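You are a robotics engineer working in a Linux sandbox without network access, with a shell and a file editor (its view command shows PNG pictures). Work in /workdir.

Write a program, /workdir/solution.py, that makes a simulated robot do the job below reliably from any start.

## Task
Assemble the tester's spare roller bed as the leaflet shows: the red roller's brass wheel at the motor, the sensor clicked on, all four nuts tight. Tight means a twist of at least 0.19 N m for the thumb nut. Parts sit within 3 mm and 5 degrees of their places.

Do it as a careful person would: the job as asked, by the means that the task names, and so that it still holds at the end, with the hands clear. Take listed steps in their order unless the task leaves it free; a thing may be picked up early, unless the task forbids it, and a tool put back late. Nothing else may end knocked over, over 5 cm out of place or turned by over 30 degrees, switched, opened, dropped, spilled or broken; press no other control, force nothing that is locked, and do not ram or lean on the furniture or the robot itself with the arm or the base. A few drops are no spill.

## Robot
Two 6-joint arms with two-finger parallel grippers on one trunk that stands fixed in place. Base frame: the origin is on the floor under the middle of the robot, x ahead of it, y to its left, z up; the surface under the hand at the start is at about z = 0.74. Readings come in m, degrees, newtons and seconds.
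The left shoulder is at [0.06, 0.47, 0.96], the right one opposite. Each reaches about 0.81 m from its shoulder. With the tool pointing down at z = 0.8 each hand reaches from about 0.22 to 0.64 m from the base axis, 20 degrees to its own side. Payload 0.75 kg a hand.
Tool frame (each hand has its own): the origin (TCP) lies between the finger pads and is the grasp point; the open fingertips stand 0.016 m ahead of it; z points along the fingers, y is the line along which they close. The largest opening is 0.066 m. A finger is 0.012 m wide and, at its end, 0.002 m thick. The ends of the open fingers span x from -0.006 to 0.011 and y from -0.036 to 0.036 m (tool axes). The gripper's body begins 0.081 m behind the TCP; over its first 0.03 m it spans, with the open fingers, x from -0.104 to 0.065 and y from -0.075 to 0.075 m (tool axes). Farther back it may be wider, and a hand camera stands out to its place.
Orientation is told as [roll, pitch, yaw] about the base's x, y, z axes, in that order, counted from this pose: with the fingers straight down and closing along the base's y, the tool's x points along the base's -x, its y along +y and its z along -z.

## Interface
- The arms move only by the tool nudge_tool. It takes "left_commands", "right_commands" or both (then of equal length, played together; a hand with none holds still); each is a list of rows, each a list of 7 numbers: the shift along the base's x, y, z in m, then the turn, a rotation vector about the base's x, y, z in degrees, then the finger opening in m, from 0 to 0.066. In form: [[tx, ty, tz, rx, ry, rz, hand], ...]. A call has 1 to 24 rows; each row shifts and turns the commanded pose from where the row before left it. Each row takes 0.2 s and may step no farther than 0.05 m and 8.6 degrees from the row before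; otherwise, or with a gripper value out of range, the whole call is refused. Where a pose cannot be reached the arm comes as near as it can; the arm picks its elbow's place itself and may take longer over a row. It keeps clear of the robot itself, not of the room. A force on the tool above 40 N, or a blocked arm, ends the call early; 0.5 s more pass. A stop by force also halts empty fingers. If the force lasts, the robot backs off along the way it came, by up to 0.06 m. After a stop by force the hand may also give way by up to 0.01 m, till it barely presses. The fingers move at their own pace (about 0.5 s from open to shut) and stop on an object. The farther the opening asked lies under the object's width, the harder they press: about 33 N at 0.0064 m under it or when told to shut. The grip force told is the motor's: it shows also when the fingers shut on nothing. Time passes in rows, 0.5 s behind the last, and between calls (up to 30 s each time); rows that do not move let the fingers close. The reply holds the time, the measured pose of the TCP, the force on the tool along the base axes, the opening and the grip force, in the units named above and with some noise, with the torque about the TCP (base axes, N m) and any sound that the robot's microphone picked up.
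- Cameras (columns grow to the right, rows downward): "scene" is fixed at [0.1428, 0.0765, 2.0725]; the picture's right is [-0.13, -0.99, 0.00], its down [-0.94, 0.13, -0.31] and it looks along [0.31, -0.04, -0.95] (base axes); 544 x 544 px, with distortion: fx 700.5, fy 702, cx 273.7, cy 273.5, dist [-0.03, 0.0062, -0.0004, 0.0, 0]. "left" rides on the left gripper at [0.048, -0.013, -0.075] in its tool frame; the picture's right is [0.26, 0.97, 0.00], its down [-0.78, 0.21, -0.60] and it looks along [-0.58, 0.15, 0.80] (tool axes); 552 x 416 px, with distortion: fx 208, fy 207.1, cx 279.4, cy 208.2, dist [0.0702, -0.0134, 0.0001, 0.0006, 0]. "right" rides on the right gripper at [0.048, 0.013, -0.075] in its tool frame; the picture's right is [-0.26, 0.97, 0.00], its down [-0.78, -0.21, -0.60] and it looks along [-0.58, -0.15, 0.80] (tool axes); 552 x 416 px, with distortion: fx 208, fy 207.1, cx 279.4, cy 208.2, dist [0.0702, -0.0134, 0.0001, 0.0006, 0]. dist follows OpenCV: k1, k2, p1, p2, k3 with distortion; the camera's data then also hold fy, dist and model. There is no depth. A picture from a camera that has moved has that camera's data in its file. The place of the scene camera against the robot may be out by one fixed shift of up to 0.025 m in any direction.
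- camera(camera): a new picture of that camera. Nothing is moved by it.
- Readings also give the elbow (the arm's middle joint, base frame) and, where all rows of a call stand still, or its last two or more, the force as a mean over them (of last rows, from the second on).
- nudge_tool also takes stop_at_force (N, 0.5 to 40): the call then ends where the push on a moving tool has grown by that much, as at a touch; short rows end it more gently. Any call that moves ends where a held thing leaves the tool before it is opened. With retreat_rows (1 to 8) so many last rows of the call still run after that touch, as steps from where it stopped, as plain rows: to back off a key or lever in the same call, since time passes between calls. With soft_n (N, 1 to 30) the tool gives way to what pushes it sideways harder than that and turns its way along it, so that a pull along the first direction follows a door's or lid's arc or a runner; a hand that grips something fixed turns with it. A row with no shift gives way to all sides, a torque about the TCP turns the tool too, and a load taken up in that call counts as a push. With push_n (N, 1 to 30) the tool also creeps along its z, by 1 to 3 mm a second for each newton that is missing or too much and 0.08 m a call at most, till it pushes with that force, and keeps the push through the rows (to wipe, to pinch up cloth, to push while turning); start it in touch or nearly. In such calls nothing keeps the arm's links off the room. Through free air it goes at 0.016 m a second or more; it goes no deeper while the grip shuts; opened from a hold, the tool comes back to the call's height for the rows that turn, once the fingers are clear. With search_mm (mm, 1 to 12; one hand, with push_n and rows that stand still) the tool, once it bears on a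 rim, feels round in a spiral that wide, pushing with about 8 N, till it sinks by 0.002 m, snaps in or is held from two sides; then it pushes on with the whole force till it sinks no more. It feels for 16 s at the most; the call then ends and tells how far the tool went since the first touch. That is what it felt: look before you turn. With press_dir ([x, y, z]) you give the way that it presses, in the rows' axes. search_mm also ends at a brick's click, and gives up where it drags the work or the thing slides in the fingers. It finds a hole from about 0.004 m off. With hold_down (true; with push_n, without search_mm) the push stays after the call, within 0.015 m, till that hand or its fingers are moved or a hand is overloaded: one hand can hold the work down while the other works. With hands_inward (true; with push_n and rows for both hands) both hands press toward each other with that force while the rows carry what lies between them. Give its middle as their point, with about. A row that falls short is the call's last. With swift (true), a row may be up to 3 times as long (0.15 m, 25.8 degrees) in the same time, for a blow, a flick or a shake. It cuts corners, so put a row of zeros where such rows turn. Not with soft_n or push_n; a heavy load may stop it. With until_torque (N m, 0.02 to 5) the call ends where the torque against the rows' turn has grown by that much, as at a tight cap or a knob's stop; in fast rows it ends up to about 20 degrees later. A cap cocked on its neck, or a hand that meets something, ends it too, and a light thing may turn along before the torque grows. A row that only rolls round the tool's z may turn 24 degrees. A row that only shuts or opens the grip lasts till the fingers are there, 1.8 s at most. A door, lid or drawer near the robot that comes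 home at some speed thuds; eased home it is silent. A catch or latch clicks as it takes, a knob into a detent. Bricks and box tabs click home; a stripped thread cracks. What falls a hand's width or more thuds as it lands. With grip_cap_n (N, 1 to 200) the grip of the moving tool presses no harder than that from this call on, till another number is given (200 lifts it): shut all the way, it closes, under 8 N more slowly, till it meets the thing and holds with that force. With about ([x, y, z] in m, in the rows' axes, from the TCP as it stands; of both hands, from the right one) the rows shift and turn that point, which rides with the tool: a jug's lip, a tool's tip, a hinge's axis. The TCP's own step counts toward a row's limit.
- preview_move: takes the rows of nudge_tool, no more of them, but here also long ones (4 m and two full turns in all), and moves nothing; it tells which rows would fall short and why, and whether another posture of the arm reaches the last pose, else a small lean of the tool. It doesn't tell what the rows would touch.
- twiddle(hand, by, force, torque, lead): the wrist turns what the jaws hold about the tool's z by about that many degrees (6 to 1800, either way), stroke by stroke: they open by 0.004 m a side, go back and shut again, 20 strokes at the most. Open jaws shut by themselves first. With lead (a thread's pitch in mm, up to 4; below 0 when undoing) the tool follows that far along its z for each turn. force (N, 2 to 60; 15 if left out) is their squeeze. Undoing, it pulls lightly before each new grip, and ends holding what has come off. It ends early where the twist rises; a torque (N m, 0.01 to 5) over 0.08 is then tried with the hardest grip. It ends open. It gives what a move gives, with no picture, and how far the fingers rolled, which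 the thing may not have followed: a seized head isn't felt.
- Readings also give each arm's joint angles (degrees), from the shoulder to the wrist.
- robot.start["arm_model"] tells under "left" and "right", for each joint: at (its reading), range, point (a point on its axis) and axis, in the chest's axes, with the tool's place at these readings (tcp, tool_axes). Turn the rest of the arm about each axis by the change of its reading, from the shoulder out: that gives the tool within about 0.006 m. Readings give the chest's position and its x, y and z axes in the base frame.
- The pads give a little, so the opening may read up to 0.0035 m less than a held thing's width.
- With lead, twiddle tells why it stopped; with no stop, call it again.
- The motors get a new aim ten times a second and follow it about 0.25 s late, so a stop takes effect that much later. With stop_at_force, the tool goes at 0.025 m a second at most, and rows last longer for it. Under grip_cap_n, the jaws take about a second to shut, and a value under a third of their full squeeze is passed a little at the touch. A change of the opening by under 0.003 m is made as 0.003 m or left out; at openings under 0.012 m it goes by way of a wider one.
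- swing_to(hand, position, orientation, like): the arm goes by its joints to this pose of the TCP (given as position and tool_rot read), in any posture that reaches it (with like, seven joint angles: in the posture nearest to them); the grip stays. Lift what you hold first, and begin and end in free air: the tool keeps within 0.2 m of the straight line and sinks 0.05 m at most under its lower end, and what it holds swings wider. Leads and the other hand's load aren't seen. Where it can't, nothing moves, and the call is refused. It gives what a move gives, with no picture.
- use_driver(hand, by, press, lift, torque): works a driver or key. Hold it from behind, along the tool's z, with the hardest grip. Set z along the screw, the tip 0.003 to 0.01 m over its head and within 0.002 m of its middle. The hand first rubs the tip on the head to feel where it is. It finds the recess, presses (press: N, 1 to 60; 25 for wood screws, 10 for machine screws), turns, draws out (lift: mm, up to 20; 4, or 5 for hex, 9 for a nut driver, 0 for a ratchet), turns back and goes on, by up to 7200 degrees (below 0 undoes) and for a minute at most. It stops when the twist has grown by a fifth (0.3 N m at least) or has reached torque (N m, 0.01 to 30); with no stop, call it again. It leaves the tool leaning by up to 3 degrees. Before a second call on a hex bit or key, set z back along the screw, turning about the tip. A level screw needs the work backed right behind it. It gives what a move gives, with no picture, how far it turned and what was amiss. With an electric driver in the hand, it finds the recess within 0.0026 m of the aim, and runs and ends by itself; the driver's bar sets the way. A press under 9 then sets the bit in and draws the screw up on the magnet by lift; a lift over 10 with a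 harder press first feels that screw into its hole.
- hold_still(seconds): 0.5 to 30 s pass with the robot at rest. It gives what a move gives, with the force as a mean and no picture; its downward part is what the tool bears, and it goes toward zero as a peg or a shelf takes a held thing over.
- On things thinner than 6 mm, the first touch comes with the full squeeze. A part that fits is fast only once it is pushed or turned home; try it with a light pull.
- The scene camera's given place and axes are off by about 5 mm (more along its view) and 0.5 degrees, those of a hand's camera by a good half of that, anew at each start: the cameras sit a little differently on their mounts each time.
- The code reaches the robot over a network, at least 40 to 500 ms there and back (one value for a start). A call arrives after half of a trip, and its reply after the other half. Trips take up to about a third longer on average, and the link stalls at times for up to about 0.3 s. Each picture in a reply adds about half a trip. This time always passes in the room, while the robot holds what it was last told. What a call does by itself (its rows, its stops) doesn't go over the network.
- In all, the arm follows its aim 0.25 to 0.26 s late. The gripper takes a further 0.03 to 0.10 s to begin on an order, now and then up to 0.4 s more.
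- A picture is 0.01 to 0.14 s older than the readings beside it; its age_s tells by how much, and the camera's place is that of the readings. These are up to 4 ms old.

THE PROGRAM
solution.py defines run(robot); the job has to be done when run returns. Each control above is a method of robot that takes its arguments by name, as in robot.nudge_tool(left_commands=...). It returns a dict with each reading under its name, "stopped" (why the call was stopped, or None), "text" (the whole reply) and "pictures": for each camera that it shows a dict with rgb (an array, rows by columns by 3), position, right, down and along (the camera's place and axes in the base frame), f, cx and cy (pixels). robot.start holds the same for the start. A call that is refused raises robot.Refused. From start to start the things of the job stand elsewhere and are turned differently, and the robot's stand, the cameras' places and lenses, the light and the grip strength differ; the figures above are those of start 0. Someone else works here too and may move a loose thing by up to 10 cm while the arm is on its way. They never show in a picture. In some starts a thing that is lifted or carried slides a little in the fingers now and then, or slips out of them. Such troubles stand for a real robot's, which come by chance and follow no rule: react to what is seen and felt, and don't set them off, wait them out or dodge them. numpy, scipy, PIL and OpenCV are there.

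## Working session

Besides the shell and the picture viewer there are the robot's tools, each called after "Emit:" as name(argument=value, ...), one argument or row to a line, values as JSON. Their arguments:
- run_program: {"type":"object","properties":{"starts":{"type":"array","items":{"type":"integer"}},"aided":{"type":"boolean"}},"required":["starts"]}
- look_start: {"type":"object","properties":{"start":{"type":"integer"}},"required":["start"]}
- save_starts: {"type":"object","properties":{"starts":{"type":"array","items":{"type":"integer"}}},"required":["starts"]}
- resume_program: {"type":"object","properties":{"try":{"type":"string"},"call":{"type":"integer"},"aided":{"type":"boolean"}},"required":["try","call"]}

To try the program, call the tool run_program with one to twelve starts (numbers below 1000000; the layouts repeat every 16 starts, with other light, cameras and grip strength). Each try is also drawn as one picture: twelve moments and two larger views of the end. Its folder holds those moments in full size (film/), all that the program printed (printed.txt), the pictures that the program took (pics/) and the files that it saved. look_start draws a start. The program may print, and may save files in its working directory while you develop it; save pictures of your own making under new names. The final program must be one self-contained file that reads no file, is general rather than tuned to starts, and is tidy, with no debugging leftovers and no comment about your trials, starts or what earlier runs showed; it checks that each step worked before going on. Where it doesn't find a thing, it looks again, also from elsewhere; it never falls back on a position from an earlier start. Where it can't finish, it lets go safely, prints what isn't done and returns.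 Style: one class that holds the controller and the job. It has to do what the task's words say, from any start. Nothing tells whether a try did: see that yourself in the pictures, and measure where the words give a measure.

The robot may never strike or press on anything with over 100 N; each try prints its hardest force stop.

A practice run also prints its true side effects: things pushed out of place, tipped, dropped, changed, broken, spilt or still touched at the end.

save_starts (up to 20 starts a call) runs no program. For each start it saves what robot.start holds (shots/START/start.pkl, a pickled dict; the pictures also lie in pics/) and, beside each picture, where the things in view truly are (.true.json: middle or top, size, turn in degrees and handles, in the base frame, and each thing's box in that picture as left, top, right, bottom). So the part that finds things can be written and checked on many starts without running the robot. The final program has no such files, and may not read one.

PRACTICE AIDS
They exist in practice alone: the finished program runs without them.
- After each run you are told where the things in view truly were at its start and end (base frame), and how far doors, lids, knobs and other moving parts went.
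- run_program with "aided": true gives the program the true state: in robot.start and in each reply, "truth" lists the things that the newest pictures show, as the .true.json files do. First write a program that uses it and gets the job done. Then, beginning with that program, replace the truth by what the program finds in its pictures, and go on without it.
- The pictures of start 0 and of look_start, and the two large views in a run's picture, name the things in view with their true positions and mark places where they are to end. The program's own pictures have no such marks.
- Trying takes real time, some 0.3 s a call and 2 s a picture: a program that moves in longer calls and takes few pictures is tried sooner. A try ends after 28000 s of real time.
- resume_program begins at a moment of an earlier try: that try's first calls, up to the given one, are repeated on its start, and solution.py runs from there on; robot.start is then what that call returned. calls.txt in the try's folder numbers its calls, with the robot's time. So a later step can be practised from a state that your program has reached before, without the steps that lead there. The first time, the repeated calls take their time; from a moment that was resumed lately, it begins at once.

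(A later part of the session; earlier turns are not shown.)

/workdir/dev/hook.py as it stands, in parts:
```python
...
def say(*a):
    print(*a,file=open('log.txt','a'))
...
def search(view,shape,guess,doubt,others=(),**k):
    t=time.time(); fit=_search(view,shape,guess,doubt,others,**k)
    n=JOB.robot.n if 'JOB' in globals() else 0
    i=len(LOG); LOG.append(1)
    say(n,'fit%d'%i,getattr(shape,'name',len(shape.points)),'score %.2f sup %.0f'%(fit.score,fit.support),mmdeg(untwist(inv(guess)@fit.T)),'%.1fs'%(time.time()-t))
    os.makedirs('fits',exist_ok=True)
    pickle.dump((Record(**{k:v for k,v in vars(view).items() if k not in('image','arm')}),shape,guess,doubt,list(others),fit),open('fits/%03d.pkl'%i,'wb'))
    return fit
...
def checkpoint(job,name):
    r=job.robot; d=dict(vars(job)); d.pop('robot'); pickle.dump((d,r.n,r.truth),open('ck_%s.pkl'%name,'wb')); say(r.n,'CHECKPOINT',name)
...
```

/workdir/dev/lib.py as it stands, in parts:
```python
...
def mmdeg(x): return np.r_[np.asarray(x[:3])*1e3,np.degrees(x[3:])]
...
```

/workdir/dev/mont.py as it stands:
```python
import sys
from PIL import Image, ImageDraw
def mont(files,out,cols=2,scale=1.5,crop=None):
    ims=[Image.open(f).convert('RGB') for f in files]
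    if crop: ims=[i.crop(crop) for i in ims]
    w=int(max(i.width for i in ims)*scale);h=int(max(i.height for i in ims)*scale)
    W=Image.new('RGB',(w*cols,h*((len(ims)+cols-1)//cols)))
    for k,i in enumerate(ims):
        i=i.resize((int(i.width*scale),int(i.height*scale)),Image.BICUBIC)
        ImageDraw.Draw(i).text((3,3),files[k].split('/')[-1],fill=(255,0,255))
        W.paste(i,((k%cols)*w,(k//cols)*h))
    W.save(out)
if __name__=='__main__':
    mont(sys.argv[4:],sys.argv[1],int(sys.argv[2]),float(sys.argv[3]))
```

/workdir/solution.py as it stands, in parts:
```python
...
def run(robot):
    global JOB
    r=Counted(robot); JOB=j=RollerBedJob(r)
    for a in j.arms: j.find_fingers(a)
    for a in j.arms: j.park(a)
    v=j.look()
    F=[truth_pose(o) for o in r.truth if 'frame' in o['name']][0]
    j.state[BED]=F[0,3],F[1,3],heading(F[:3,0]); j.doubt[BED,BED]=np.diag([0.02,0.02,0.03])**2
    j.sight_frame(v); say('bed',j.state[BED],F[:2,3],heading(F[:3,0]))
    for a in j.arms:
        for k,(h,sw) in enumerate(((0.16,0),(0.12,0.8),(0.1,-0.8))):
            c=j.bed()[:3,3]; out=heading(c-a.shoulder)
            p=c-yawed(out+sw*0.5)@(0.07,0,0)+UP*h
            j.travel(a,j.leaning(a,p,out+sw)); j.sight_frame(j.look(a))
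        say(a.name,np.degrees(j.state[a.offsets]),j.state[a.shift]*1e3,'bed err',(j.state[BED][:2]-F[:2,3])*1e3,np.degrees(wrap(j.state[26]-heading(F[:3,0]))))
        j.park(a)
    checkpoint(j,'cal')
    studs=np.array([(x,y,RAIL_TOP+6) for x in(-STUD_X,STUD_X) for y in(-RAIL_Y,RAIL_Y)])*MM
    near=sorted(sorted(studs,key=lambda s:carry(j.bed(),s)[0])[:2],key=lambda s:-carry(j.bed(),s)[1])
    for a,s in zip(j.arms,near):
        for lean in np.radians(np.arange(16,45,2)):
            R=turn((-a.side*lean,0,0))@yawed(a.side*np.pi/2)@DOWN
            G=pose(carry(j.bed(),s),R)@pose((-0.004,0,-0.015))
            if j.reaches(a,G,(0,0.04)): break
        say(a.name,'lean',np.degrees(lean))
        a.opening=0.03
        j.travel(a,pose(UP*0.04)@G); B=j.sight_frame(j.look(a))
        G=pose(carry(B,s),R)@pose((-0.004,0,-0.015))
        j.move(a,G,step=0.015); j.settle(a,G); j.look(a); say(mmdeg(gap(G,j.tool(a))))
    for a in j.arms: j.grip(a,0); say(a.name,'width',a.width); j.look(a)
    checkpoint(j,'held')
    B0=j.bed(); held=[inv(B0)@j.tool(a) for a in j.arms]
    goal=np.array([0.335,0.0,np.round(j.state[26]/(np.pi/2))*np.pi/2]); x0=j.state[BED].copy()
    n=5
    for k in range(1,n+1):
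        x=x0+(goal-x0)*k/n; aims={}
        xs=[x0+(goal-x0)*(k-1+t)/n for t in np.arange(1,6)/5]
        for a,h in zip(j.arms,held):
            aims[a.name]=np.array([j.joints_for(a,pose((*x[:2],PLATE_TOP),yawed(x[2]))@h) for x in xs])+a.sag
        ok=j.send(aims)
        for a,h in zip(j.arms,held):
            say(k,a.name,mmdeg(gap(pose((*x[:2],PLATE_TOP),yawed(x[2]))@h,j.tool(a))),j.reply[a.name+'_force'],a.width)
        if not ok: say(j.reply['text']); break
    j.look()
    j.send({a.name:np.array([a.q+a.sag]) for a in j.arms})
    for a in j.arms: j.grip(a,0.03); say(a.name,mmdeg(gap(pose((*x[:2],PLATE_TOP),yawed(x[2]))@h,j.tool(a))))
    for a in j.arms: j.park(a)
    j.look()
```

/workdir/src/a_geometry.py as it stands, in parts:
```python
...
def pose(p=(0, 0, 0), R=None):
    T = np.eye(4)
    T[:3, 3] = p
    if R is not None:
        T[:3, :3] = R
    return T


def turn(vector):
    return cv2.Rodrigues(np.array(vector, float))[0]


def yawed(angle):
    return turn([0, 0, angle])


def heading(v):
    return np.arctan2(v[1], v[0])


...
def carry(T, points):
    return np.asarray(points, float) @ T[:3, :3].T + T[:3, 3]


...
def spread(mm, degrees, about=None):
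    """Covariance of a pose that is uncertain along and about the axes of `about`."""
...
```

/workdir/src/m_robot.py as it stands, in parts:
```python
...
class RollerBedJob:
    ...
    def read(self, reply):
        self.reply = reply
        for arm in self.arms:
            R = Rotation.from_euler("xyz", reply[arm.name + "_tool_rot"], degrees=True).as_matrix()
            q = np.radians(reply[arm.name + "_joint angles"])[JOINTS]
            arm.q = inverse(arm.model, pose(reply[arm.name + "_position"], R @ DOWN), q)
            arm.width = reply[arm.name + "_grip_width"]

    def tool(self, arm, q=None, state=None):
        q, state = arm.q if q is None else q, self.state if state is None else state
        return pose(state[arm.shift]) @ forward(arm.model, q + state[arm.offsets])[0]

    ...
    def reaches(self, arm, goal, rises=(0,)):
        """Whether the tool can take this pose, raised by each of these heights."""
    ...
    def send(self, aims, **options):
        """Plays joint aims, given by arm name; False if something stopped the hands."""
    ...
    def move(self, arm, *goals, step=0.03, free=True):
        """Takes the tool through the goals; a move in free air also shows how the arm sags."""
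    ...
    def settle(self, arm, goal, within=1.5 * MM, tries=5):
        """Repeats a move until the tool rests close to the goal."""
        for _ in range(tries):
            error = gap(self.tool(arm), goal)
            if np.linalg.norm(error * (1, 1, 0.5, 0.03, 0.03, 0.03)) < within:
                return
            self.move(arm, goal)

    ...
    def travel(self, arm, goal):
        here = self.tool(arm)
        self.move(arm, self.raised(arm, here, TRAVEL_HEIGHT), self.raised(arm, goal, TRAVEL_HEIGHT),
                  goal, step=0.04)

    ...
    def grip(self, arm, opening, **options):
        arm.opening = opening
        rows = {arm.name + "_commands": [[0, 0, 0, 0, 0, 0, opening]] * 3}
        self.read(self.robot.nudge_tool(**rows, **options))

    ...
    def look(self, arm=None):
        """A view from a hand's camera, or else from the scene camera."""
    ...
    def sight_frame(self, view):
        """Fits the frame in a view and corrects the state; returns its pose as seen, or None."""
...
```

View /workdir/pics/a.png

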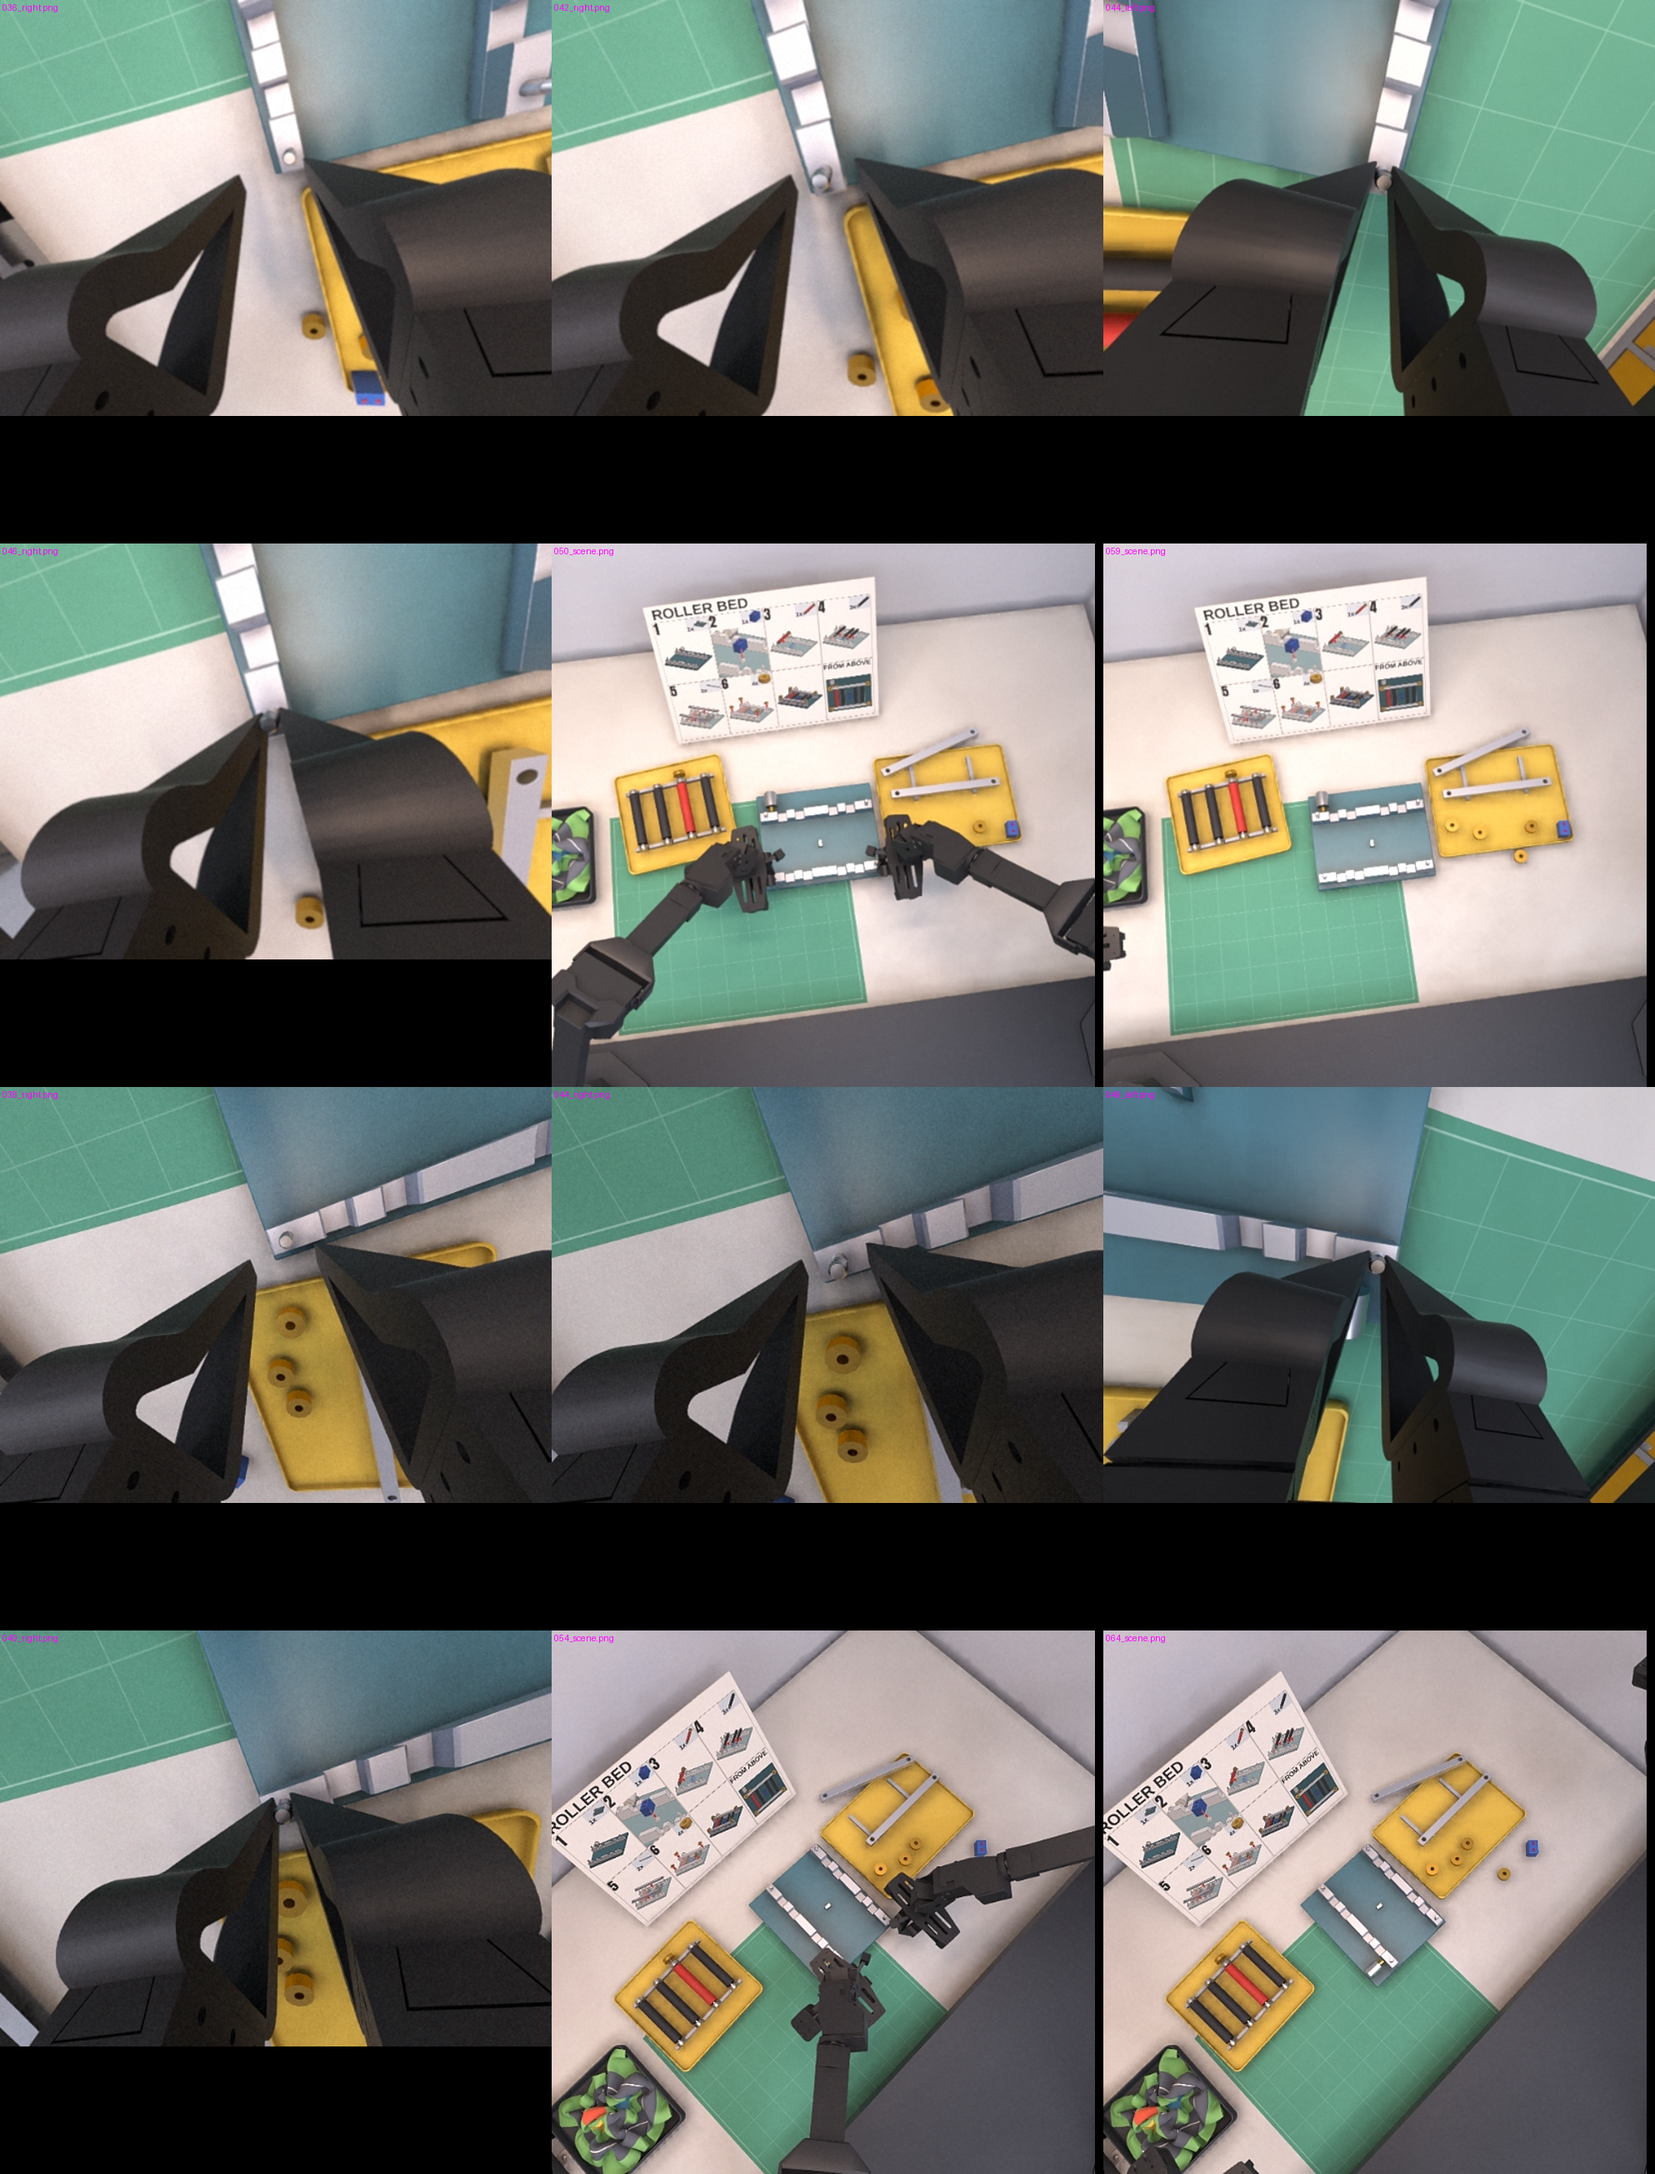

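```bash
cd /workdir && grep -v '^left_\|^right_\|^chest' runs/012_start0/log.txt | sed -n 13,30p| cut -c1-200; grep -v '^left_\|^right_\|^chest' runs/012_start4/log.txt | sed -n 13,32p | cut -c1-200; python3 - <<'E'
import sys; sys.path.insert(0,'dev')
from mont import mont
mont(['runs/012_start0/pics/%s.png'%s for s in('033_left','044_left','042_right','046_right')]+['runs/012_start4/pics/%s.png'%s for s in('046_left','049_right')],'pics/a.png',3,4,(210,120,350,240))
E
```

```text
19 CHECKPOINT cal
left lean 16.0
21 fit9 2060 score 0.66 sup 266 [ 2.01  0.43  0.93  0.27 -0.19  0.03] 0.6s
[ 0.87 -0.13  1.21  0.05 -0.18  0.02]
right lean 16.0
27 fit10 2060 score 0.67 sup 251 [-0.17  1.63  0.57  0.05 -0.1  -0.06] 0.6s
[-0.27 -2.3  -1.73 -0.27  0.27 -0.11]
left width 0.0075
right width 0.0075
36 CHECKPOINT held
1 left [17.43  4.91  0.32 -0.85 -1.04  2.31] [21.1, -13.7, -0.5] 0.0075
1 right [13.74 -6.16  0.29  0.34 -0.7  -1.7 ] [9.0, 5.7, -4.1] 0.0
38 STOPPED stopped in row 1 (right hand): the held thing left the tool; the commanded pose is now the measured one
2 left [54.14 10.85  0.42 -0.86 -1.04  2.5 ] [3.2, -4.2, -0.6] 0.0075
2 right [39.09  7.95 -1.4   0.24 -0.42 -0.05] [5.2, 6.2, 0.2] 0.0
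time: 74.9
left joints allow a turn about the tool's z of: [290.0, -50.0]
right joints allow a turn about the tool's z of: [50.0, -290.0]
19 CHECKPOINT cal
left lean 16.0
21 fit9 2060 score 0.70 sup 328 [ 0.31  0.62 -0.14  0.11 -0.13  0.06] 0.6s
[-1.32  1.17 -0.98  0.11  0.1   0.18]
right lean 16.0
27 fit10 2060 score 0.75 sup 286 [-1.58  1.7  -0.13 -0.03  0.01  0.04] 0.6s
[-2.14  0.6  -1.74 -0.31  0.37 -0.16]
left width 0.0074
right width 0.0074
36 CHECKPOINT held
1 left [17.28  5.81  0.86 -0.99 -1.08  2.78] [21.2, -13.7, -0.8] 0.0074
1 right [10.78  0.93  1.49  1.16 -0.96 -1.7 ] [18.6, 15.3, 1.0] 0.0074
2 left [24.45  8.58  2.43 -0.96 -1.42  3.16] [21.6, -14.9, -5.6] 0.0074
2 right [15.92 -2.57  3.99  1.17 -1.12 -2.26] [16.7, 12.2, -2.7] 0.0074
39 STOPPED stopped in row 4 (left hand): the held thing left the tool; the commanded pose is now the measured one
3 left [11.36  0.95 -1.77  0.59  0.05  0.  ] [-3.3, 2.8, 0.6] 0.0
3 right [12.28 -0.93 -1.93 -0.48 -0.05  0.29] [-1.8, -2.7, -0.3] 0.0
time: 91.6
left joints allow a turn about the tool's z of: [300.0, -40.0]
right joints allow a turn about the tool's z of: [40.0, -300.0]
```

View /workdir/pics/a.png

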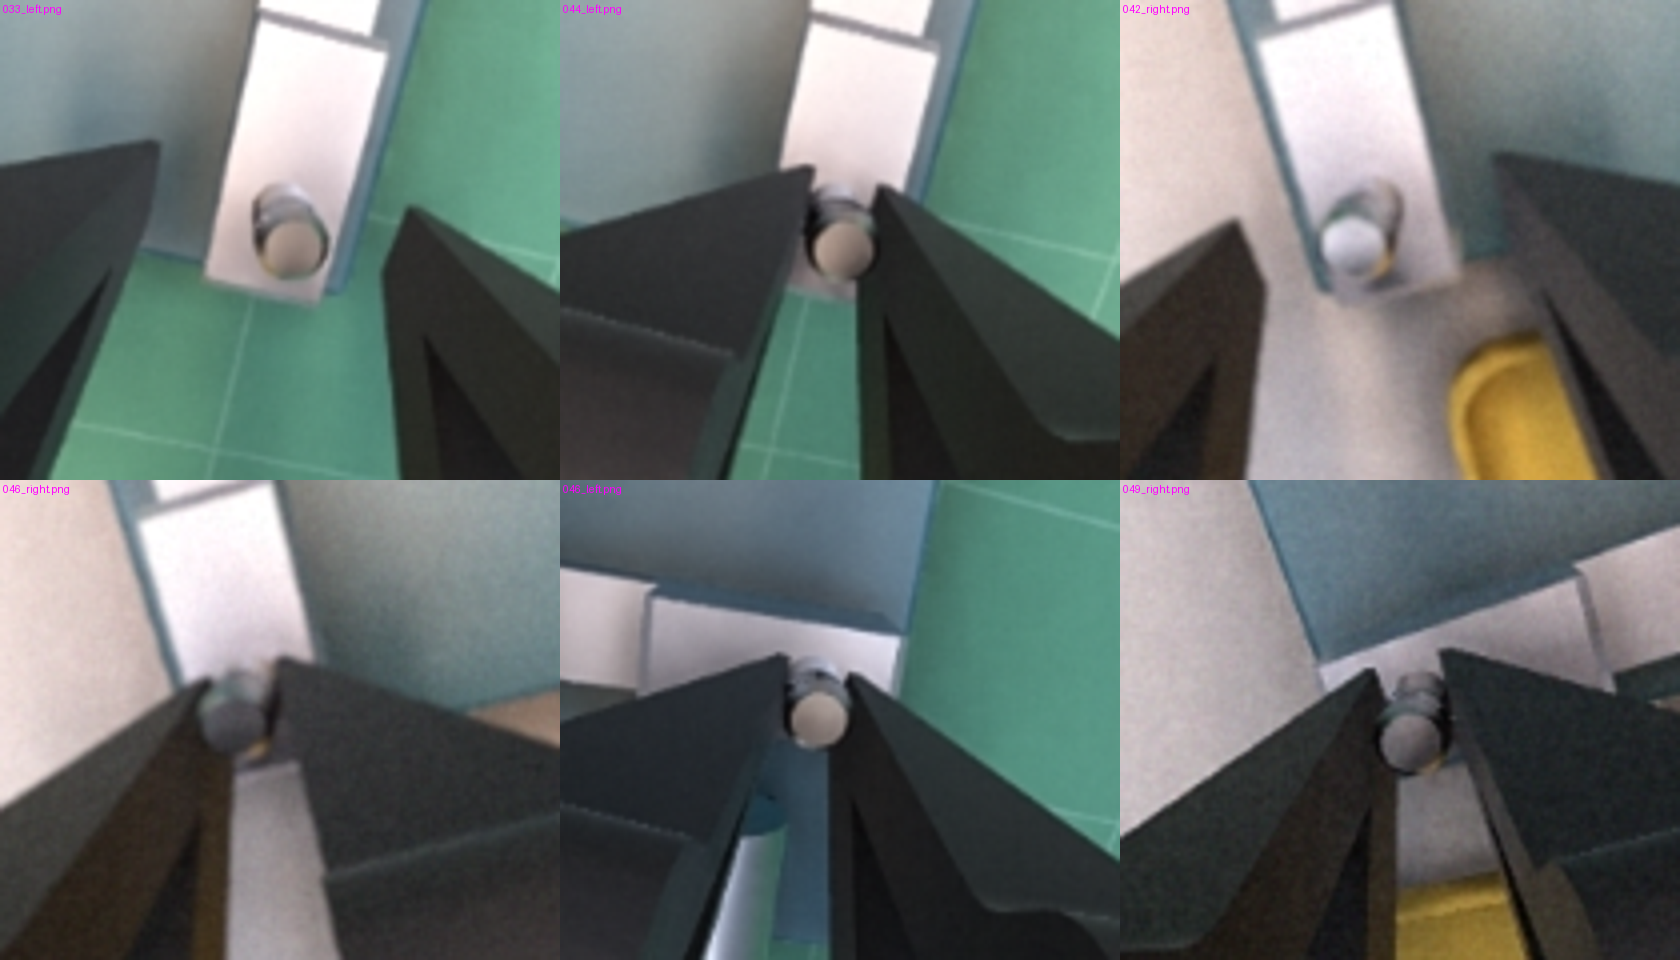

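```bash
cd /workdir && python3 - <<'E'
s=open('solution.py').read()
a=s.index("    studs=np.array"); b=s.index("    checkpoint(j,'held')")
s=s[:a]+'''    teeth=np.array([(x,y,15) for x in(-92.7,92.7) for y in(-RAIL_Y,RAIL_Y)])*MM
    near=np.array(sorted(sorted(teeth,key=lambda s:carry(j.bed(),s)[0])[:2],key=lambda s:-carry(j.bed(),s)[1]))
    along=near[0,1]==near[1,1]
    if along and near[0,1]>0: near[:,0]=np.maximum(near[:,0],-0.05)
    ahead=heading(near[0]-near[1])-np.pi/2
    for a,s in zip(j.arms,near):
        for lean in np.radians(np.arange(16,45,2)):
            H=pose(s,yawed(ahead)@turn((-a.side*lean,0,0))@yawed(a.side*np.pi/2)@DOWN)@pose((0,0,-0.016))
            if j.reaches(a,j.bed()@H,(0,0.04)): break
        say(a.name,'lean',np.degrees(lean))
        a.opening=0.03 if along else 0.043
        j.travel(a,pose(UP*0.045)@j.bed()@H); G=j.sight_frame(j.look(a))@H
        j.settle(a,pose(UP*0.025)@G)
        j.move(a,G,step=0.015); j.settle(a,G); say(mmdeg(gap(G,j.tool(a))))
    wide=a.opening
    for a in j.arms: j.grip(a,0); say(a.name,'width',a.width)
    def inhand():
        for a in j.arms:
            v=j.look(a); T=inv(a.mount)@inv(a.h) if hasattr(a,'h') else inv(v.T)@j.bed()
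            f=search(v,j.frame,T,spread(4,2,about=inv(T)@pose((0,0,0.1)))); a.h=inv(f.T)@inv(a.mount)
            say('   inhand',a.name,carry(a.h,(0,0,0.016))*1e3)
    inhand()
'''+s[b:]
s=s.replace("        if not ok: say(j.reply['text']); break","        inhand()\n        if not ok: break").replace("for a in j.arms: j.grip(a,0.03); say(","for a,h in zip(j.arms,held): j.grip(a,wide); say(")
open('solution.py','w').write(s)
E
```

```text
(no output)
```

Emit:
run_program(
  starts=[0,4],
  aided=true,
)

```text
start 0: the program ran to its end; ended at 110 s after 59 calls; force stops 0; side effects: none; picture: runs/013_start0/film.png
truly, at the start (base frame, m): roller bed frame middle [0.536, 0.031, 0.77], turned -90.0 degrees; drive roller middle [0.612, 0.284, 0.759], turned -83.0 degrees; idle roller middle [0.593, 0.378, 0.759], turned -83.0 degrees; idle roller middle [0.599, 0.331, 0.759], turned -83.0 degrees; idle roller middle [0.61, 0.235, 0.759], turned -83.0 degrees; clamp bar middle [0.58, -0.235, 0.758], turned -90.0 degrees; clamp bar middle [0.661, -0.219, 0.758], turned 108.0 degrees; speed sensor middle [0.479, -0.35, 0.756], turned -95.0 degrees; thumb nut middle [0.515, -0.133, 0.751], turned 90.0 degrees; thumb nut middle [0.493, -0.185, 0.751], turned 90.0 degrees; thumb nut middle [0.436, -0.257, 0.747], turned -140.0 degrees; thumb nut middle [0.493, -0.289, 0.751], turned 90.0 degrees; clamp tray middle [0.56, -0.235, 0.746], turned -90.0 degrees; roller tray middle [0.602, 0.306, 0.748], turned -83.0 degrees
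truly, at the end (base frame, m): roller bed frame middle [0.381, 0.004, 0.77], turned -89.0 degrees; drive roller middle [0.612, 0.284, 0.759], turned -83.0 degrees; idle roller middle [0.593, 0.378, 0.759], turned -83.0 degrees; idle roller middle [0.599, 0.331, 0.759], turned -83.0 degrees; idle roller middle [0.61, 0.235, 0.759], turned -83.0 degrees; clamp bar middle [0.577, -0.241, 0.758], turned -88.0 degrees; clamp bar middle [0.657, -0.222, 0.758], turned 110.0 degrees; speed sensor middle [0.48, -0.361, 0.756], turned -93.0 degrees; thumb nut middle [0.508, -0.142, 0.751], turned 92.0 degrees; thumb nut middle [0.488, -0.195, 0.751], turned 92.0 degrees; thumb nut middle [0.436, -0.257, 0.747], turned -140.0 degrees; thumb nut middle [0.492, -0.299, 0.751], turned 92.0 degrees; playmat middle [0.536, 0.562, 0.76], its own corners [[0.465, 0.656, 0.745], [0.483, 0.478, 0.746], [0.608, 0.467, 0.778], [0.596, 0.656, 0.745]], 29% lying open; mat tray middle [0.535, 0.565, 0.757], turned -90.0 degrees; roller tray middle [0.602, 0.306, 0.748], turned -83.0 degrees; clamp tray middle [0.557, -0.242, 0.746], turned -88.0 degrees

start 4: the program ran to its end; ended at 134 s after 60 calls; force stops 0; side effects: none; picture: runs/013_start4/film.png
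truly, at the start (base frame, m): roller bed frame middle [0.573, 0.027, 0.77], turned 5.0 degrees; drive roller middle [0.568, 0.295, 0.759], turned -87.0 degrees; idle roller middle [0.556, 0.39, 0.759], turned -87.0 degrees; idle roller middle [0.558, 0.342, 0.759], turned -87.0 degrees; idle roller middle [0.562, 0.247, 0.759], turned -87.0 degrees; clamp bar middle [0.522, -0.264, 0.758], turned -89.0 degrees; clamp bar middle [0.625, -0.26, 0.756], turned -112.0 degrees; speed sensor middle [0.348, -0.315, 0.752], turned -136.0 degrees; thumb nut middle [0.465, -0.133, 0.751], turned 90.0 degrees; thumb nut middle [0.443, -0.185, 0.751], turned 90.0 degrees; thumb nut middle [0.451, -0.226, 0.751], turned 167.0 degrees; thumb nut middle [0.353, -0.232, 0.747], turned -62.0 degrees; clamp tray middle [0.51, -0.235, 0.746], turned -90.0 degrees; roller tray middle [0.559, 0.317, 0.748], turned -87.0 degrees
truly, at the end (base frame, m): roller bed frame middle [0.422, 0.025, 0.77], turned 0.0 degrees; drive roller middle [0.568, 0.295, 0.759], turned -87.0 degrees; idle roller middle [0.556, 0.39, 0.759], turned -87.0 degrees; idle roller middle [0.558, 0.342, 0.759], turned -87.0 degrees; idle roller middle [0.562, 0.247, 0.759], turned -87.0 degrees; clamp bar middle [0.522, -0.264, 0.758], turned -89.0 degrees; clamp bar middle [0.625, -0.26, 0.756], turned -112.0 degrees; speed sensor middle [0.348, -0.315, 0.752], turned -136.0 degrees; thumb nut middle [0.465, -0.133, 0.751], turned 90.0 degrees; thumb nut middle [0.443, -0.185, 0.751], turned 90.0 degrees; thumb nut middle [0.451, -0.226, 0.751], turned 167.0 degrees; thumb nut middle [0.353, -0.232, 0.747], turned -62.0 degrees; playmat middle [0.486, 0.562, 0.76], its own corners [[0.415, 0.656, 0.745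], [0.433, 0.478, 0.746], [0.558, 0.467, 0.778], [0.546, 0.656, 0.745]], 29% lying open; mat tray middle [0.485, 0.565, 0.757], turned -90.0 degrees; roller tray middle [0.559, 0.317, 0.748], turned -87.0 degrees; clamp tray middle [0.51, -0.235, 0.746], turned -90.0 degrees
```

```bash
cd /workdir && for s in 0 4; do grep -v 'fit' runs/013_start$s/log.txt | tail -n +5| cut -c1-200; done
```

```text
left lean 16.0
[-0.13  0.86 -1.19  0.05  0.15 -0.09]
right lean 16.0
[-0.81 -0.5  -1.1  -0.1   0.07 -0.2 ]
left width 0.0159
right width 0.0159
   inhand left [-92.81 -60.83  12.91]
   inhand right [ 93.77 -60.89  13.86]
35 CHECKPOINT held
1 left [15.11  3.53  0.25 -0.75 -1.72  0.73] [18.3, -14.0, -3.1] 0.0163
1 right [13.49  0.7   1.64  0.87 -1.32 -0.81] [19.4, 18.9, -4.0] 0.0161
   inhand left [-93.08 -60.73  13.16]
   inhand right [ 95.96 -60.7   15.52]
2 left [18.08  6.13  0.6  -0.44 -1.72  0.89] [18.3, -9.2, -0.4] 0.0163
2 right [16.86 -0.3   3.    1.17 -1.61 -0.77] [22.2, 17.6, -4.6] 0.0161
   inhand left [-93.76 -60.88  13.62]
   inhand right [ 97.86 -60.69  16.89]
3 left [22.08  7.66  0.87 -0.72 -2.01  1.24] [22.3, -15.3, -11.2] 0.0163
3 right [21.16 -1.97  4.64  1.07 -1.92 -0.88] [17.5, 12.3, -1.7] 0.0161
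   inhand left [-94.19 -60.86  14.19]
   inhand right [ 99.87 -60.9   17.89]
4 left [25.87  9.58  1.6  -0.55 -1.72  1.95] [17.1, -11.9, -7.3] 0.0163
4 right [27.28 -3.37  6.67  1.12 -2.7  -0.51] [20.2, 17.0, -13.0] 0.0161
   inhand left [-94.47 -60.88  14.53]
   inhand right [101.88 -61.    19.75]
5 left [30.03 10.51  1.86 -0.38 -1.68  2.25] [16.5, -3.4, -0.8] 0.0163
5 right [32.21 -4.51  8.13  1.22 -2.8  -0.64] [19.1, 9.8, -3.6] 0.0161
   inhand left [-94.59 -60.89  14.98]
   inhand right [103.17 -61.09  21.21]
left [28.3  10.15  2.02 -0.39 -1.96  2.23]
right [32.13 -8.08  8.22  0.82 -2.73 -0.59]
left lean 16.0
[ 0.85  0.6   0.21  0.07 -0.07  0.12]
right lean 16.0
[-0.23  0.21  1.75  0.12 -0.03  0.02]
left width 0.0346
right width 0.0346
   inhand left [-92.85  62.51  15.63]
   inhand right [-92.77 -60.19  17.7 ]
39 CHECKPOINT held
1 left [16.14  2.27  1.34 -0.85 -2.13 -0.51] [21.1, -18.3, -3.9] 0.0349
1 right [13.75 -1.67  1.74  1.13 -1.55 -1.26] [20.4, 17.7, -2.4] 0.0346
   inhand left [-92.7   64.42  16.64]
   inhand right [-92.66 -62.    18.91]
2 left [21.94  5.    3.19 -0.55 -2.25 -0.09] [20.7, -15.1, -9.7] 0.0348
2 right [18.93 -3.34  4.01  0.83 -1.37 -1.81] [18.3, 14.5, -7.2] 0.0346
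   inhand left [-92.8   66.6   18.41]
   inhand right [-92.66 -64.    20.47]
3 left [23.77  7.53  5.44 -0.6  -2.2   0.69] [16.9, -11.3, -3.1] 0.0348
3 right [20.53 -5.24  6.2   1.17 -1.7  -1.75] [16.4, 14.6, -12.7] 0.0346
   inhand left [-92.98  68.56  20.62]
   inhand right [-92.72 -66.23  22.55]
49 STOPPED stopped in row 5 (right hand): the held thing left the tool; the commanded pose is now the measured one
4 left [41.46 13.49  7.28 -0.91 -2.74  3.27] [-2.6, 4.0, -1.8] 0.0348
4 right [28.07 -9.54 10.28  0.59 -1.59 -3.03] [-3.2, -4.9, 0.7] 0.0
   inhand left [-93.25  70.28  22.74]
   inhand right [-103.83  -75.42   26.3 ]
left [42.38 13.66  7.42 -1.49 -3.05  3.44]
right [ 30.68 -10.7   10.78   1.09  -1.7   -3.65]
```

```bash
cd /workdir && python3 - <<'E'
s=open('solution.py').read()
s=s.replace("goal=np.array([0.335,0.0,","goal=np.array([0.31,0.02,").replace("    n=5\n","    n=1\n").replace("np.arange(1,6)/5","np.r_[np.arange(1,11)/10]")
s=s.replace("        inhand()\n        if not ok: break","        if not ok: break").replace("    j.look()\n    j.send({a.name:np.array([a.q+a.sag]) for a in j.arms})\n","    j.send({a.name:np.array([a.q+a.sag]) for a in j.arms}); inhand()\n")
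open('solution.py','w').write(s)
E
```

```text
(no output)
```

Emit:
run_program(
  starts=[7,4],
  aided=true,
)

```text
start 7: the program ran to its end; ended at 108 s after 47 calls; force stops 0; side effects: none; picture: runs/014_start7/film.png
truly, at the start (base frame, m): roller bed frame middle [0.591, 0.05, 0.77], turned -102.0 degrees; drive roller middle [0.559, 0.309, 0.759], turned -90.0 degrees; idle roller middle [0.551, 0.405, 0.759], turned -90.0 degrees; idle roller middle [0.551, 0.357, 0.759], turned -90.0 degrees; idle roller middle [0.552, 0.261, 0.759], turned -90.0 degrees; clamp bar middle [0.58, -0.235, 0.758], turned -90.0 degrees; clamp bar middle [0.642, -0.3, 0.758], turned -99.0 degrees; speed sensor middle [0.505, -0.335, 0.756], turned -90.0 degrees; thumb nut middle [0.515, -0.133, 0.751], turned 90.0 degrees; thumb nut middle [0.493, -0.185, 0.751], turned 90.0 degrees; thumb nut middle [0.372, -0.249, 0.747], turned 130.0 degrees; thumb nut middle [0.31, -0.261, 0.747], turned 9.0 degrees; clamp tray middle [0.56, -0.235, 0.746], turned -90.0 degrees; roller tray middle [0.551, 0.332, 0.748], turned -90.0 degrees
truly, at the end (base frame, m): roller bed frame middle [0.356, 0.03, 0.77], turned -89.0 degrees; drive roller middle [0.559, 0.309, 0.759], turned -90.0 degrees; idle roller middle [0.551, 0.405, 0.759], turned -90.0 degrees; idle roller middle [0.551, 0.357, 0.759], turned -90.0 degrees; idle roller middle [0.552, 0.261, 0.759], turned -90.0 degrees; clamp bar middle [0.58, -0.235, 0.758], turned -90.0 degrees; clamp bar middle [0.642, -0.3, 0.758], turned -99.0 degrees; speed sensor middle [0.505, -0.335, 0.756], turned -90.0 degrees; thumb nut middle [0.515, -0.133, 0.751], turned 90.0 degrees; thumb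 nut middle [0.493, -0.185, 0.751], turned 90.0 degrees; thumb nut middle [0.372, -0.249, 0.747], turned 130.0 degrees; thumb nut middle [0.31, -0.261, 0.747], turned 9.0 degrees; playmat middle [0.536, 0.562, 0.76], its own corners [[0.465, 0.656, 0.745], [0.483, 0.478, 0.746], [0.608, 0.467, 0.778], [0.596, 0.656, 0.745]], 29% lying open; mat tray middle [0.535, 0.565, 0.757], turned -90.0 degrees; roller tray middle [0.551, 0.332, 0.748], turned -90.0 degrees; clamp tray middle [0.56, -0.235, 0.746], turned -90.0 degrees

start 4: the program ran to its end; ended at 115 s after 47 calls; force stops 0; side effects: none; picture: runs/014_start4/film.png
truly, at the start (base frame, m): roller bed frame middle [0.573, 0.027, 0.77], turned 5.0 degrees; drive roller middle [0.568, 0.295, 0.759], turned -87.0 degrees; idle roller middle [0.556, 0.39, 0.759], turned -87.0 degrees; idle roller middle [0.558, 0.342, 0.759], turned -87.0 degrees; idle roller middle [0.562, 0.247, 0.759], turned -87.0 degrees; clamp bar middle [0.522, -0.264, 0.758], turned -89.0 degrees; clamp bar middle [0.625, -0.26, 0.756], turned -112.0 degrees; speed sensor middle [0.348, -0.315, 0.752], turned -136.0 degrees; thumb nut middle [0.465, -0.133, 0.751], turned 90.0 degrees; thumb nut middle [0.443, -0.185, 0.751], turned 90.0 degrees; thumb nut middle [0.451, -0.226, 0.751], turned 167.0 degrees; thumb nut middle [0.353, -0.232, 0.747], turned -62.0 degrees; clamp tray middle [0.51, -0.235, 0.746], turned -90.0 degrees; roller tray middle [0.559, 0.317, 0.748], turned -87.0 degrees
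truly, at the end (base frame, m): roller bed frame middle [0.375, 0.021, 0.77], turned -6.0 degrees; drive roller middle [0.568, 0.295, 0.759], turned -87.0 degrees; idle roller middle [0.556, 0.39, 0.759], turned -87.0 degrees; idle roller middle [0.558, 0.342, 0.759], turned -87.0 degrees; idle roller middle [0.562, 0.247, 0.759], turned -87.0 degrees; clamp bar middle [0.522, -0.264, 0.758], turned -89.0 degrees; clamp bar middle [0.625, -0.26, 0.756], turned -112.0 degrees; speed sensor middle [0.348, -0.315, 0.752], turned -136.0 degrees; thumb nut middle [0.465, -0.133, 0.751], turned 90.0 degrees; thumb nut middle [0.443, -0.185, 0.751], turned 90.0 degrees; thumb nut middle [0.451, -0.226, 0.751], turned 167.0 degrees; thumb nut middle [0.353, -0.232, 0.747], turned -62.0 degrees; playmat middle [0.486, 0.562, 0.76], its own corners [[0.415, 0.656, 0.745], [0.433, 0.478, 0.746], [0.558, 0.467, 0.778], [0.546, 0.656, 0.745]], 29% lying open; mat tray middle [0.485, 0.565, 0.757], turned -90.0 degrees; roller tray middle [0.559, 0.317, 0.748], turned -87.0 degrees; clamp tray middle [0.51, -0.235, 0.746], turned -90.0 degrees
```

```bash
cd /workdir && for s in 7 4; do grep -v 'fit' runs/014_start$s/log.txt | tail -n +5| cut -c1-200; done
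```

```text
left lean 16.0
[-1.11  0.53 -0.47  0.08  0.02 -0.07]
right lean 16.0
[ 0.95  0.28 -0.05  0.12 -0.24 -0.02]
left width 0.016
right width 0.016
   inhand left [-92.96 -61.13  15.22]
   inhand right [ 92.1  -60.85  15.15]
36 CHECKPOINT held
1 left [28.73 10.86  2.77 -0.02 -1.64  1.75] [17.5, -10.3, -8.1] 0.0163
1 right [31.51 -7.    4.77  0.62 -2.14 -1.32] [17.5, 15.1, -12.6] 0.0167
   inhand left [-94.63 -61.23  16.54]
   inhand right [106.3  -60.9   18.64]
left [28.65 14.89  2.65  0.98 -1.64  2.16]
right [30.99 -8.93  5.13  0.23 -2.31 -1.37]
left lean 16.0
[ 0.18  0.77  0.15  0.3  -0.19 -0.13]
right lean 16.0
[-0.32 -0.42 -2.12 -0.17  0.04 -0.05]
left width 0.0346
right width 0.0346
   inhand left [-92.82  61.44  16.22]
   inhand right [-92.76 -60.96  13.22]
36 CHECKPOINT held
37 STOPPED stopped in row 10 (left hand): the held thing left the tool; the commanded pose is now the measured one
1 left [-0.    1.18  1.58  0.22 -0.16 -0.2 ] [0.6, -1.8, 0.9] 0.0
1 right [ 57.13 -13.24   5.59   1.24  -1.51  -6.31] [-0.5, 0.9, -1.8] 0.0346
   inhand left [-94.84  66.64  13.71]
   inhand right [-92.69 -67.03  16.9 ]
left [ 7.93  0.91  2.43 -0.88 -1.04  1.  ]
right [ 57.35 -13.38   5.83   1.64  -1.73  -6.75]
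```

```bash
cd /workdir && python3 - <<'E'
s=open('solution.py').read()
s=s.replace("for x in xs])+a.sag","for x in [x0,x0]+xs])+a.sag; aims[a.name][:,0]+=np.radians(3.5)").replace("np.arange(16,45,2)","np.arange(22,45,2)").replace("goal=np.array([0.31,0.02,","goal=np.array([0.33,0.02,")
s=s.replace("        if not ok: break","        say(j.reply['text'][-300:] if 'short' in j.reply['text'] else '')")
open('solution.py','w').write(s)
E
```

```text
(no output)
```

Emit:
run_program(
  starts=[7,4],
  aided=true,
)

```text
start 7: the program ran to its end; ended at 104 s after 45 calls; force stops 0; side effects: none; picture: runs/015_start7/film.png
truly, at the start (base frame, m): roller bed frame middle [0.591, 0.05, 0.77], turned -102.0 degrees; drive roller middle [0.559, 0.309, 0.759], turned -90.0 degrees; idle roller middle [0.551, 0.405, 0.759], turned -90.0 degrees; idle roller middle [0.551, 0.357, 0.759], turned -90.0 degrees; idle roller middle [0.552, 0.261, 0.759], turned -90.0 degrees; clamp bar middle [0.58, -0.235, 0.758], turned -90.0 degrees; clamp bar middle [0.642, -0.3, 0.758], turned -99.0 degrees; speed sensor middle [0.505, -0.335, 0.756], turned -90.0 degrees; thumb nut middle [0.515, -0.133, 0.751], turned 90.0 degrees; thumb nut middle [0.493, -0.185, 0.751], turned 90.0 degrees; thumb nut middle [0.372, -0.249, 0.747], turned 130.0 degrees; thumb nut middle [0.31, -0.261, 0.747], turned 9.0 degrees; clamp tray middle [0.56, -0.235, 0.746], turned -90.0 degrees; roller tray middle [0.551, 0.332, 0.748], turned -90.0 degrees
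truly, at the end (base frame, m): roller bed frame middle [0.357, 0.026, 0.77], turned -90.0 degrees; drive roller middle [0.559, 0.309, 0.759], turned -90.0 degrees; idle roller middle [0.551, 0.405, 0.759], turned -90.0 degrees; idle roller middle [0.551, 0.357, 0.759], turned -90.0 degrees; idle roller middle [0.552, 0.261, 0.759], turned -90.0 degrees; clamp bar middle [0.58, -0.235, 0.758], turned -90.0 degrees; clamp bar middle [0.642, -0.3, 0.758], turned -99.0 degrees; speed sensor middle [0.505, -0.335, 0.756], turned -90.0 degrees; thumb nut middle [0.515, -0.133, 0.751], turned 90.0 degrees; thumb nut middle [0.493, -0.185, 0.751], turned 90.0 degrees; thumb nut middle [0.372, -0.249, 0.747], turned 130.0 degrees; thumb nut middle [0.31, -0.261, 0.747], turned 9.0 degrees; playmat middle [0.536, 0.562, 0.76], its own corners [[0.465, 0.656, 0.745], [0.483, 0.478, 0.746], [0.608, 0.467, 0.778], [0.596, 0.656, 0.745]], 29% lying open; mat tray middle [0.535, 0.565, 0.757], turned -90.0 degrees; roller tray middle [0.551, 0.332, 0.748], turned -90.0 degrees; clamp tray middle [0.56, -0.235, 0.746], turned -90.0 degrees

start 4: the program ran to its end; ended at 118 s after 49 calls; force stops 0; side effects: none; picture: runs/015_start4/film.png
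truly, at the start (base frame, m): roller bed frame middle [0.573, 0.027, 0.77], turned 5.0 degrees; drive roller middle [0.568, 0.295, 0.759], turned -87.0 degrees; idle roller middle [0.556, 0.39, 0.759], turned -87.0 degrees; idle roller middle [0.558, 0.342, 0.759], turned -87.0 degrees; idle roller middle [0.562, 0.247, 0.759], turned -87.0 degrees; clamp bar middle [0.522, -0.264, 0.758], turned -89.0 degrees; clamp bar middle [0.625, -0.26, 0.756], turned -112.0 degrees; speed sensor middle [0.348, -0.315, 0.752], turned -136.0 degrees; thumb nut middle [0.465, -0.133, 0.751], turned 90.0 degrees; thumb nut middle [0.443, -0.185, 0.751], turned 90.0 degrees; thumb nut middle [0.451, -0.226, 0.751], turned 167.0 degrees; thumb nut middle [0.353, -0.232, 0.747], turned -62.0 degrees; clamp tray middle [0.51, -0.235, 0.746], turned -90.0 degrees; roller tray middle [0.559, 0.317, 0.748], turned -87.0 degrees
truly, at the end (base frame, m): roller bed frame middle [0.339, 0.034, 0.77], turned -1.0 degrees; drive roller middle [0.568, 0.295, 0.759], turned -87.0 degrees; idle roller middle [0.556, 0.39, 0.759], turned -87.0 degrees; idle roller middle [0.558, 0.342, 0.759], turned -87.0 degrees; idle roller middle [0.562, 0.247, 0.759], turned -87.0 degrees; clamp bar middle [0.522, -0.264, 0.758], turned -89.0 degrees; clamp bar middle [0.625, -0.26, 0.756], turned -112.0 degrees; speed sensor middle [0.348, -0.315, 0.752], turned -136.0 degrees; thumb nut middle [0.465, -0.133, 0.751], turned 90.0 degrees; thumb nut middle [0.443, -0.185, 0.751], turned 90.0 degrees; thumb nut middle [0.451, -0.226, 0.751], turned 167.0 degrees; thumb nut middle [0.353, -0.232, 0.747], turned -62.0 degrees; playmat middle [0.486, 0.562, 0.76], its own corners [[0.415, 0.656, 0.745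], [0.433, 0.478, 0.746], [0.558, 0.467, 0.778], [0.546, 0.656, 0.745]], 29% lying open; mat tray middle [0.485, 0.565, 0.757], turned -90.0 degrees; roller tray middle [0.559, 0.317, 0.748], turned -87.0 degrees; clamp tray middle [0.51, -0.235, 0.746], turned -90.0 degrees
```

```bash
cd /workdir && for s in 7 4; do grep -v 'fit' runs/015_start$s/log.txt | tail -n +5| cut -c1-300; done
```

```text
left lean 22.0
[-0.66  0.07 -0.12 -0.04 -0.25 -0.04]
right lean 22.0
[-1.24 -0.75  0.74 -0.05  0.05  0.11]
left width 0.016
right width 0.016
   inhand left [-93.13 -61.03  14.94]
   inhand right [ 92.93 -60.77  16.05]
34 CHECKPOINT held
1 left [12.66  3.98 -0.86  0.62 -1.03  0.36] [18.7, 1.7, 0.1] 0.016
1 right [11.9  -0.42  1.89  0.04 -1.57 -0.72] [19.5, 3.4, 0.2] 0.016

   inhand left [-90.26 -61.19  12.95]
   inhand right [ 98.63 -60.92  16.03]
left [13.3   6.71 -0.9   1.63 -1.14  0.51]
right [11.13 -2.78  1.3  -0.71 -1.62 -0.85]
left lean 22.0
[-0.3   0.88 -0.4   0.12  0.02  0.01]
right lean 22.0
[-0.97  0.98 -0.91  0.    0.01 -0.07]
left width 0.0346
right width 0.0346
   inhand left [-92.83  61.73  15.74]
   inhand right [-92.79 -59.8   15.37]
38 CHECKPOINT held
1 left [14.42  0.38  2.03 -0.07 -1.74 -0.2 ] [19.5, -5.5, -0.7] 0.0347
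1 right [12.19 -2.82  1.66 -0.12 -0.6  -0.94] [13.7, 7.0, -6.3] 0.0346
 arm would meet the robot's body; short by 0.003 m and 0.0 degrees)
left joints allow a turn about the tool's z of: [10.0, 0.0]
right joints allow a turn about the tool's z of: [0.0, -10.0]
chest position: [0.0007, -0.0001, 0.96]
chest axes: [[1.0, 0.0, -0.0006], [0.0, 1.0, 0.0], [0.0006, 0.0, 1.0]]
   inhand left [-92.7   65.14  17.69]
   inhand right [-92.73 -60.39  14.37]
left [15.73  2.94  2.49  0.78 -1.62  0.36]
right [15.11 -6.03  2.67 -0.63 -0.59 -1.06]
```

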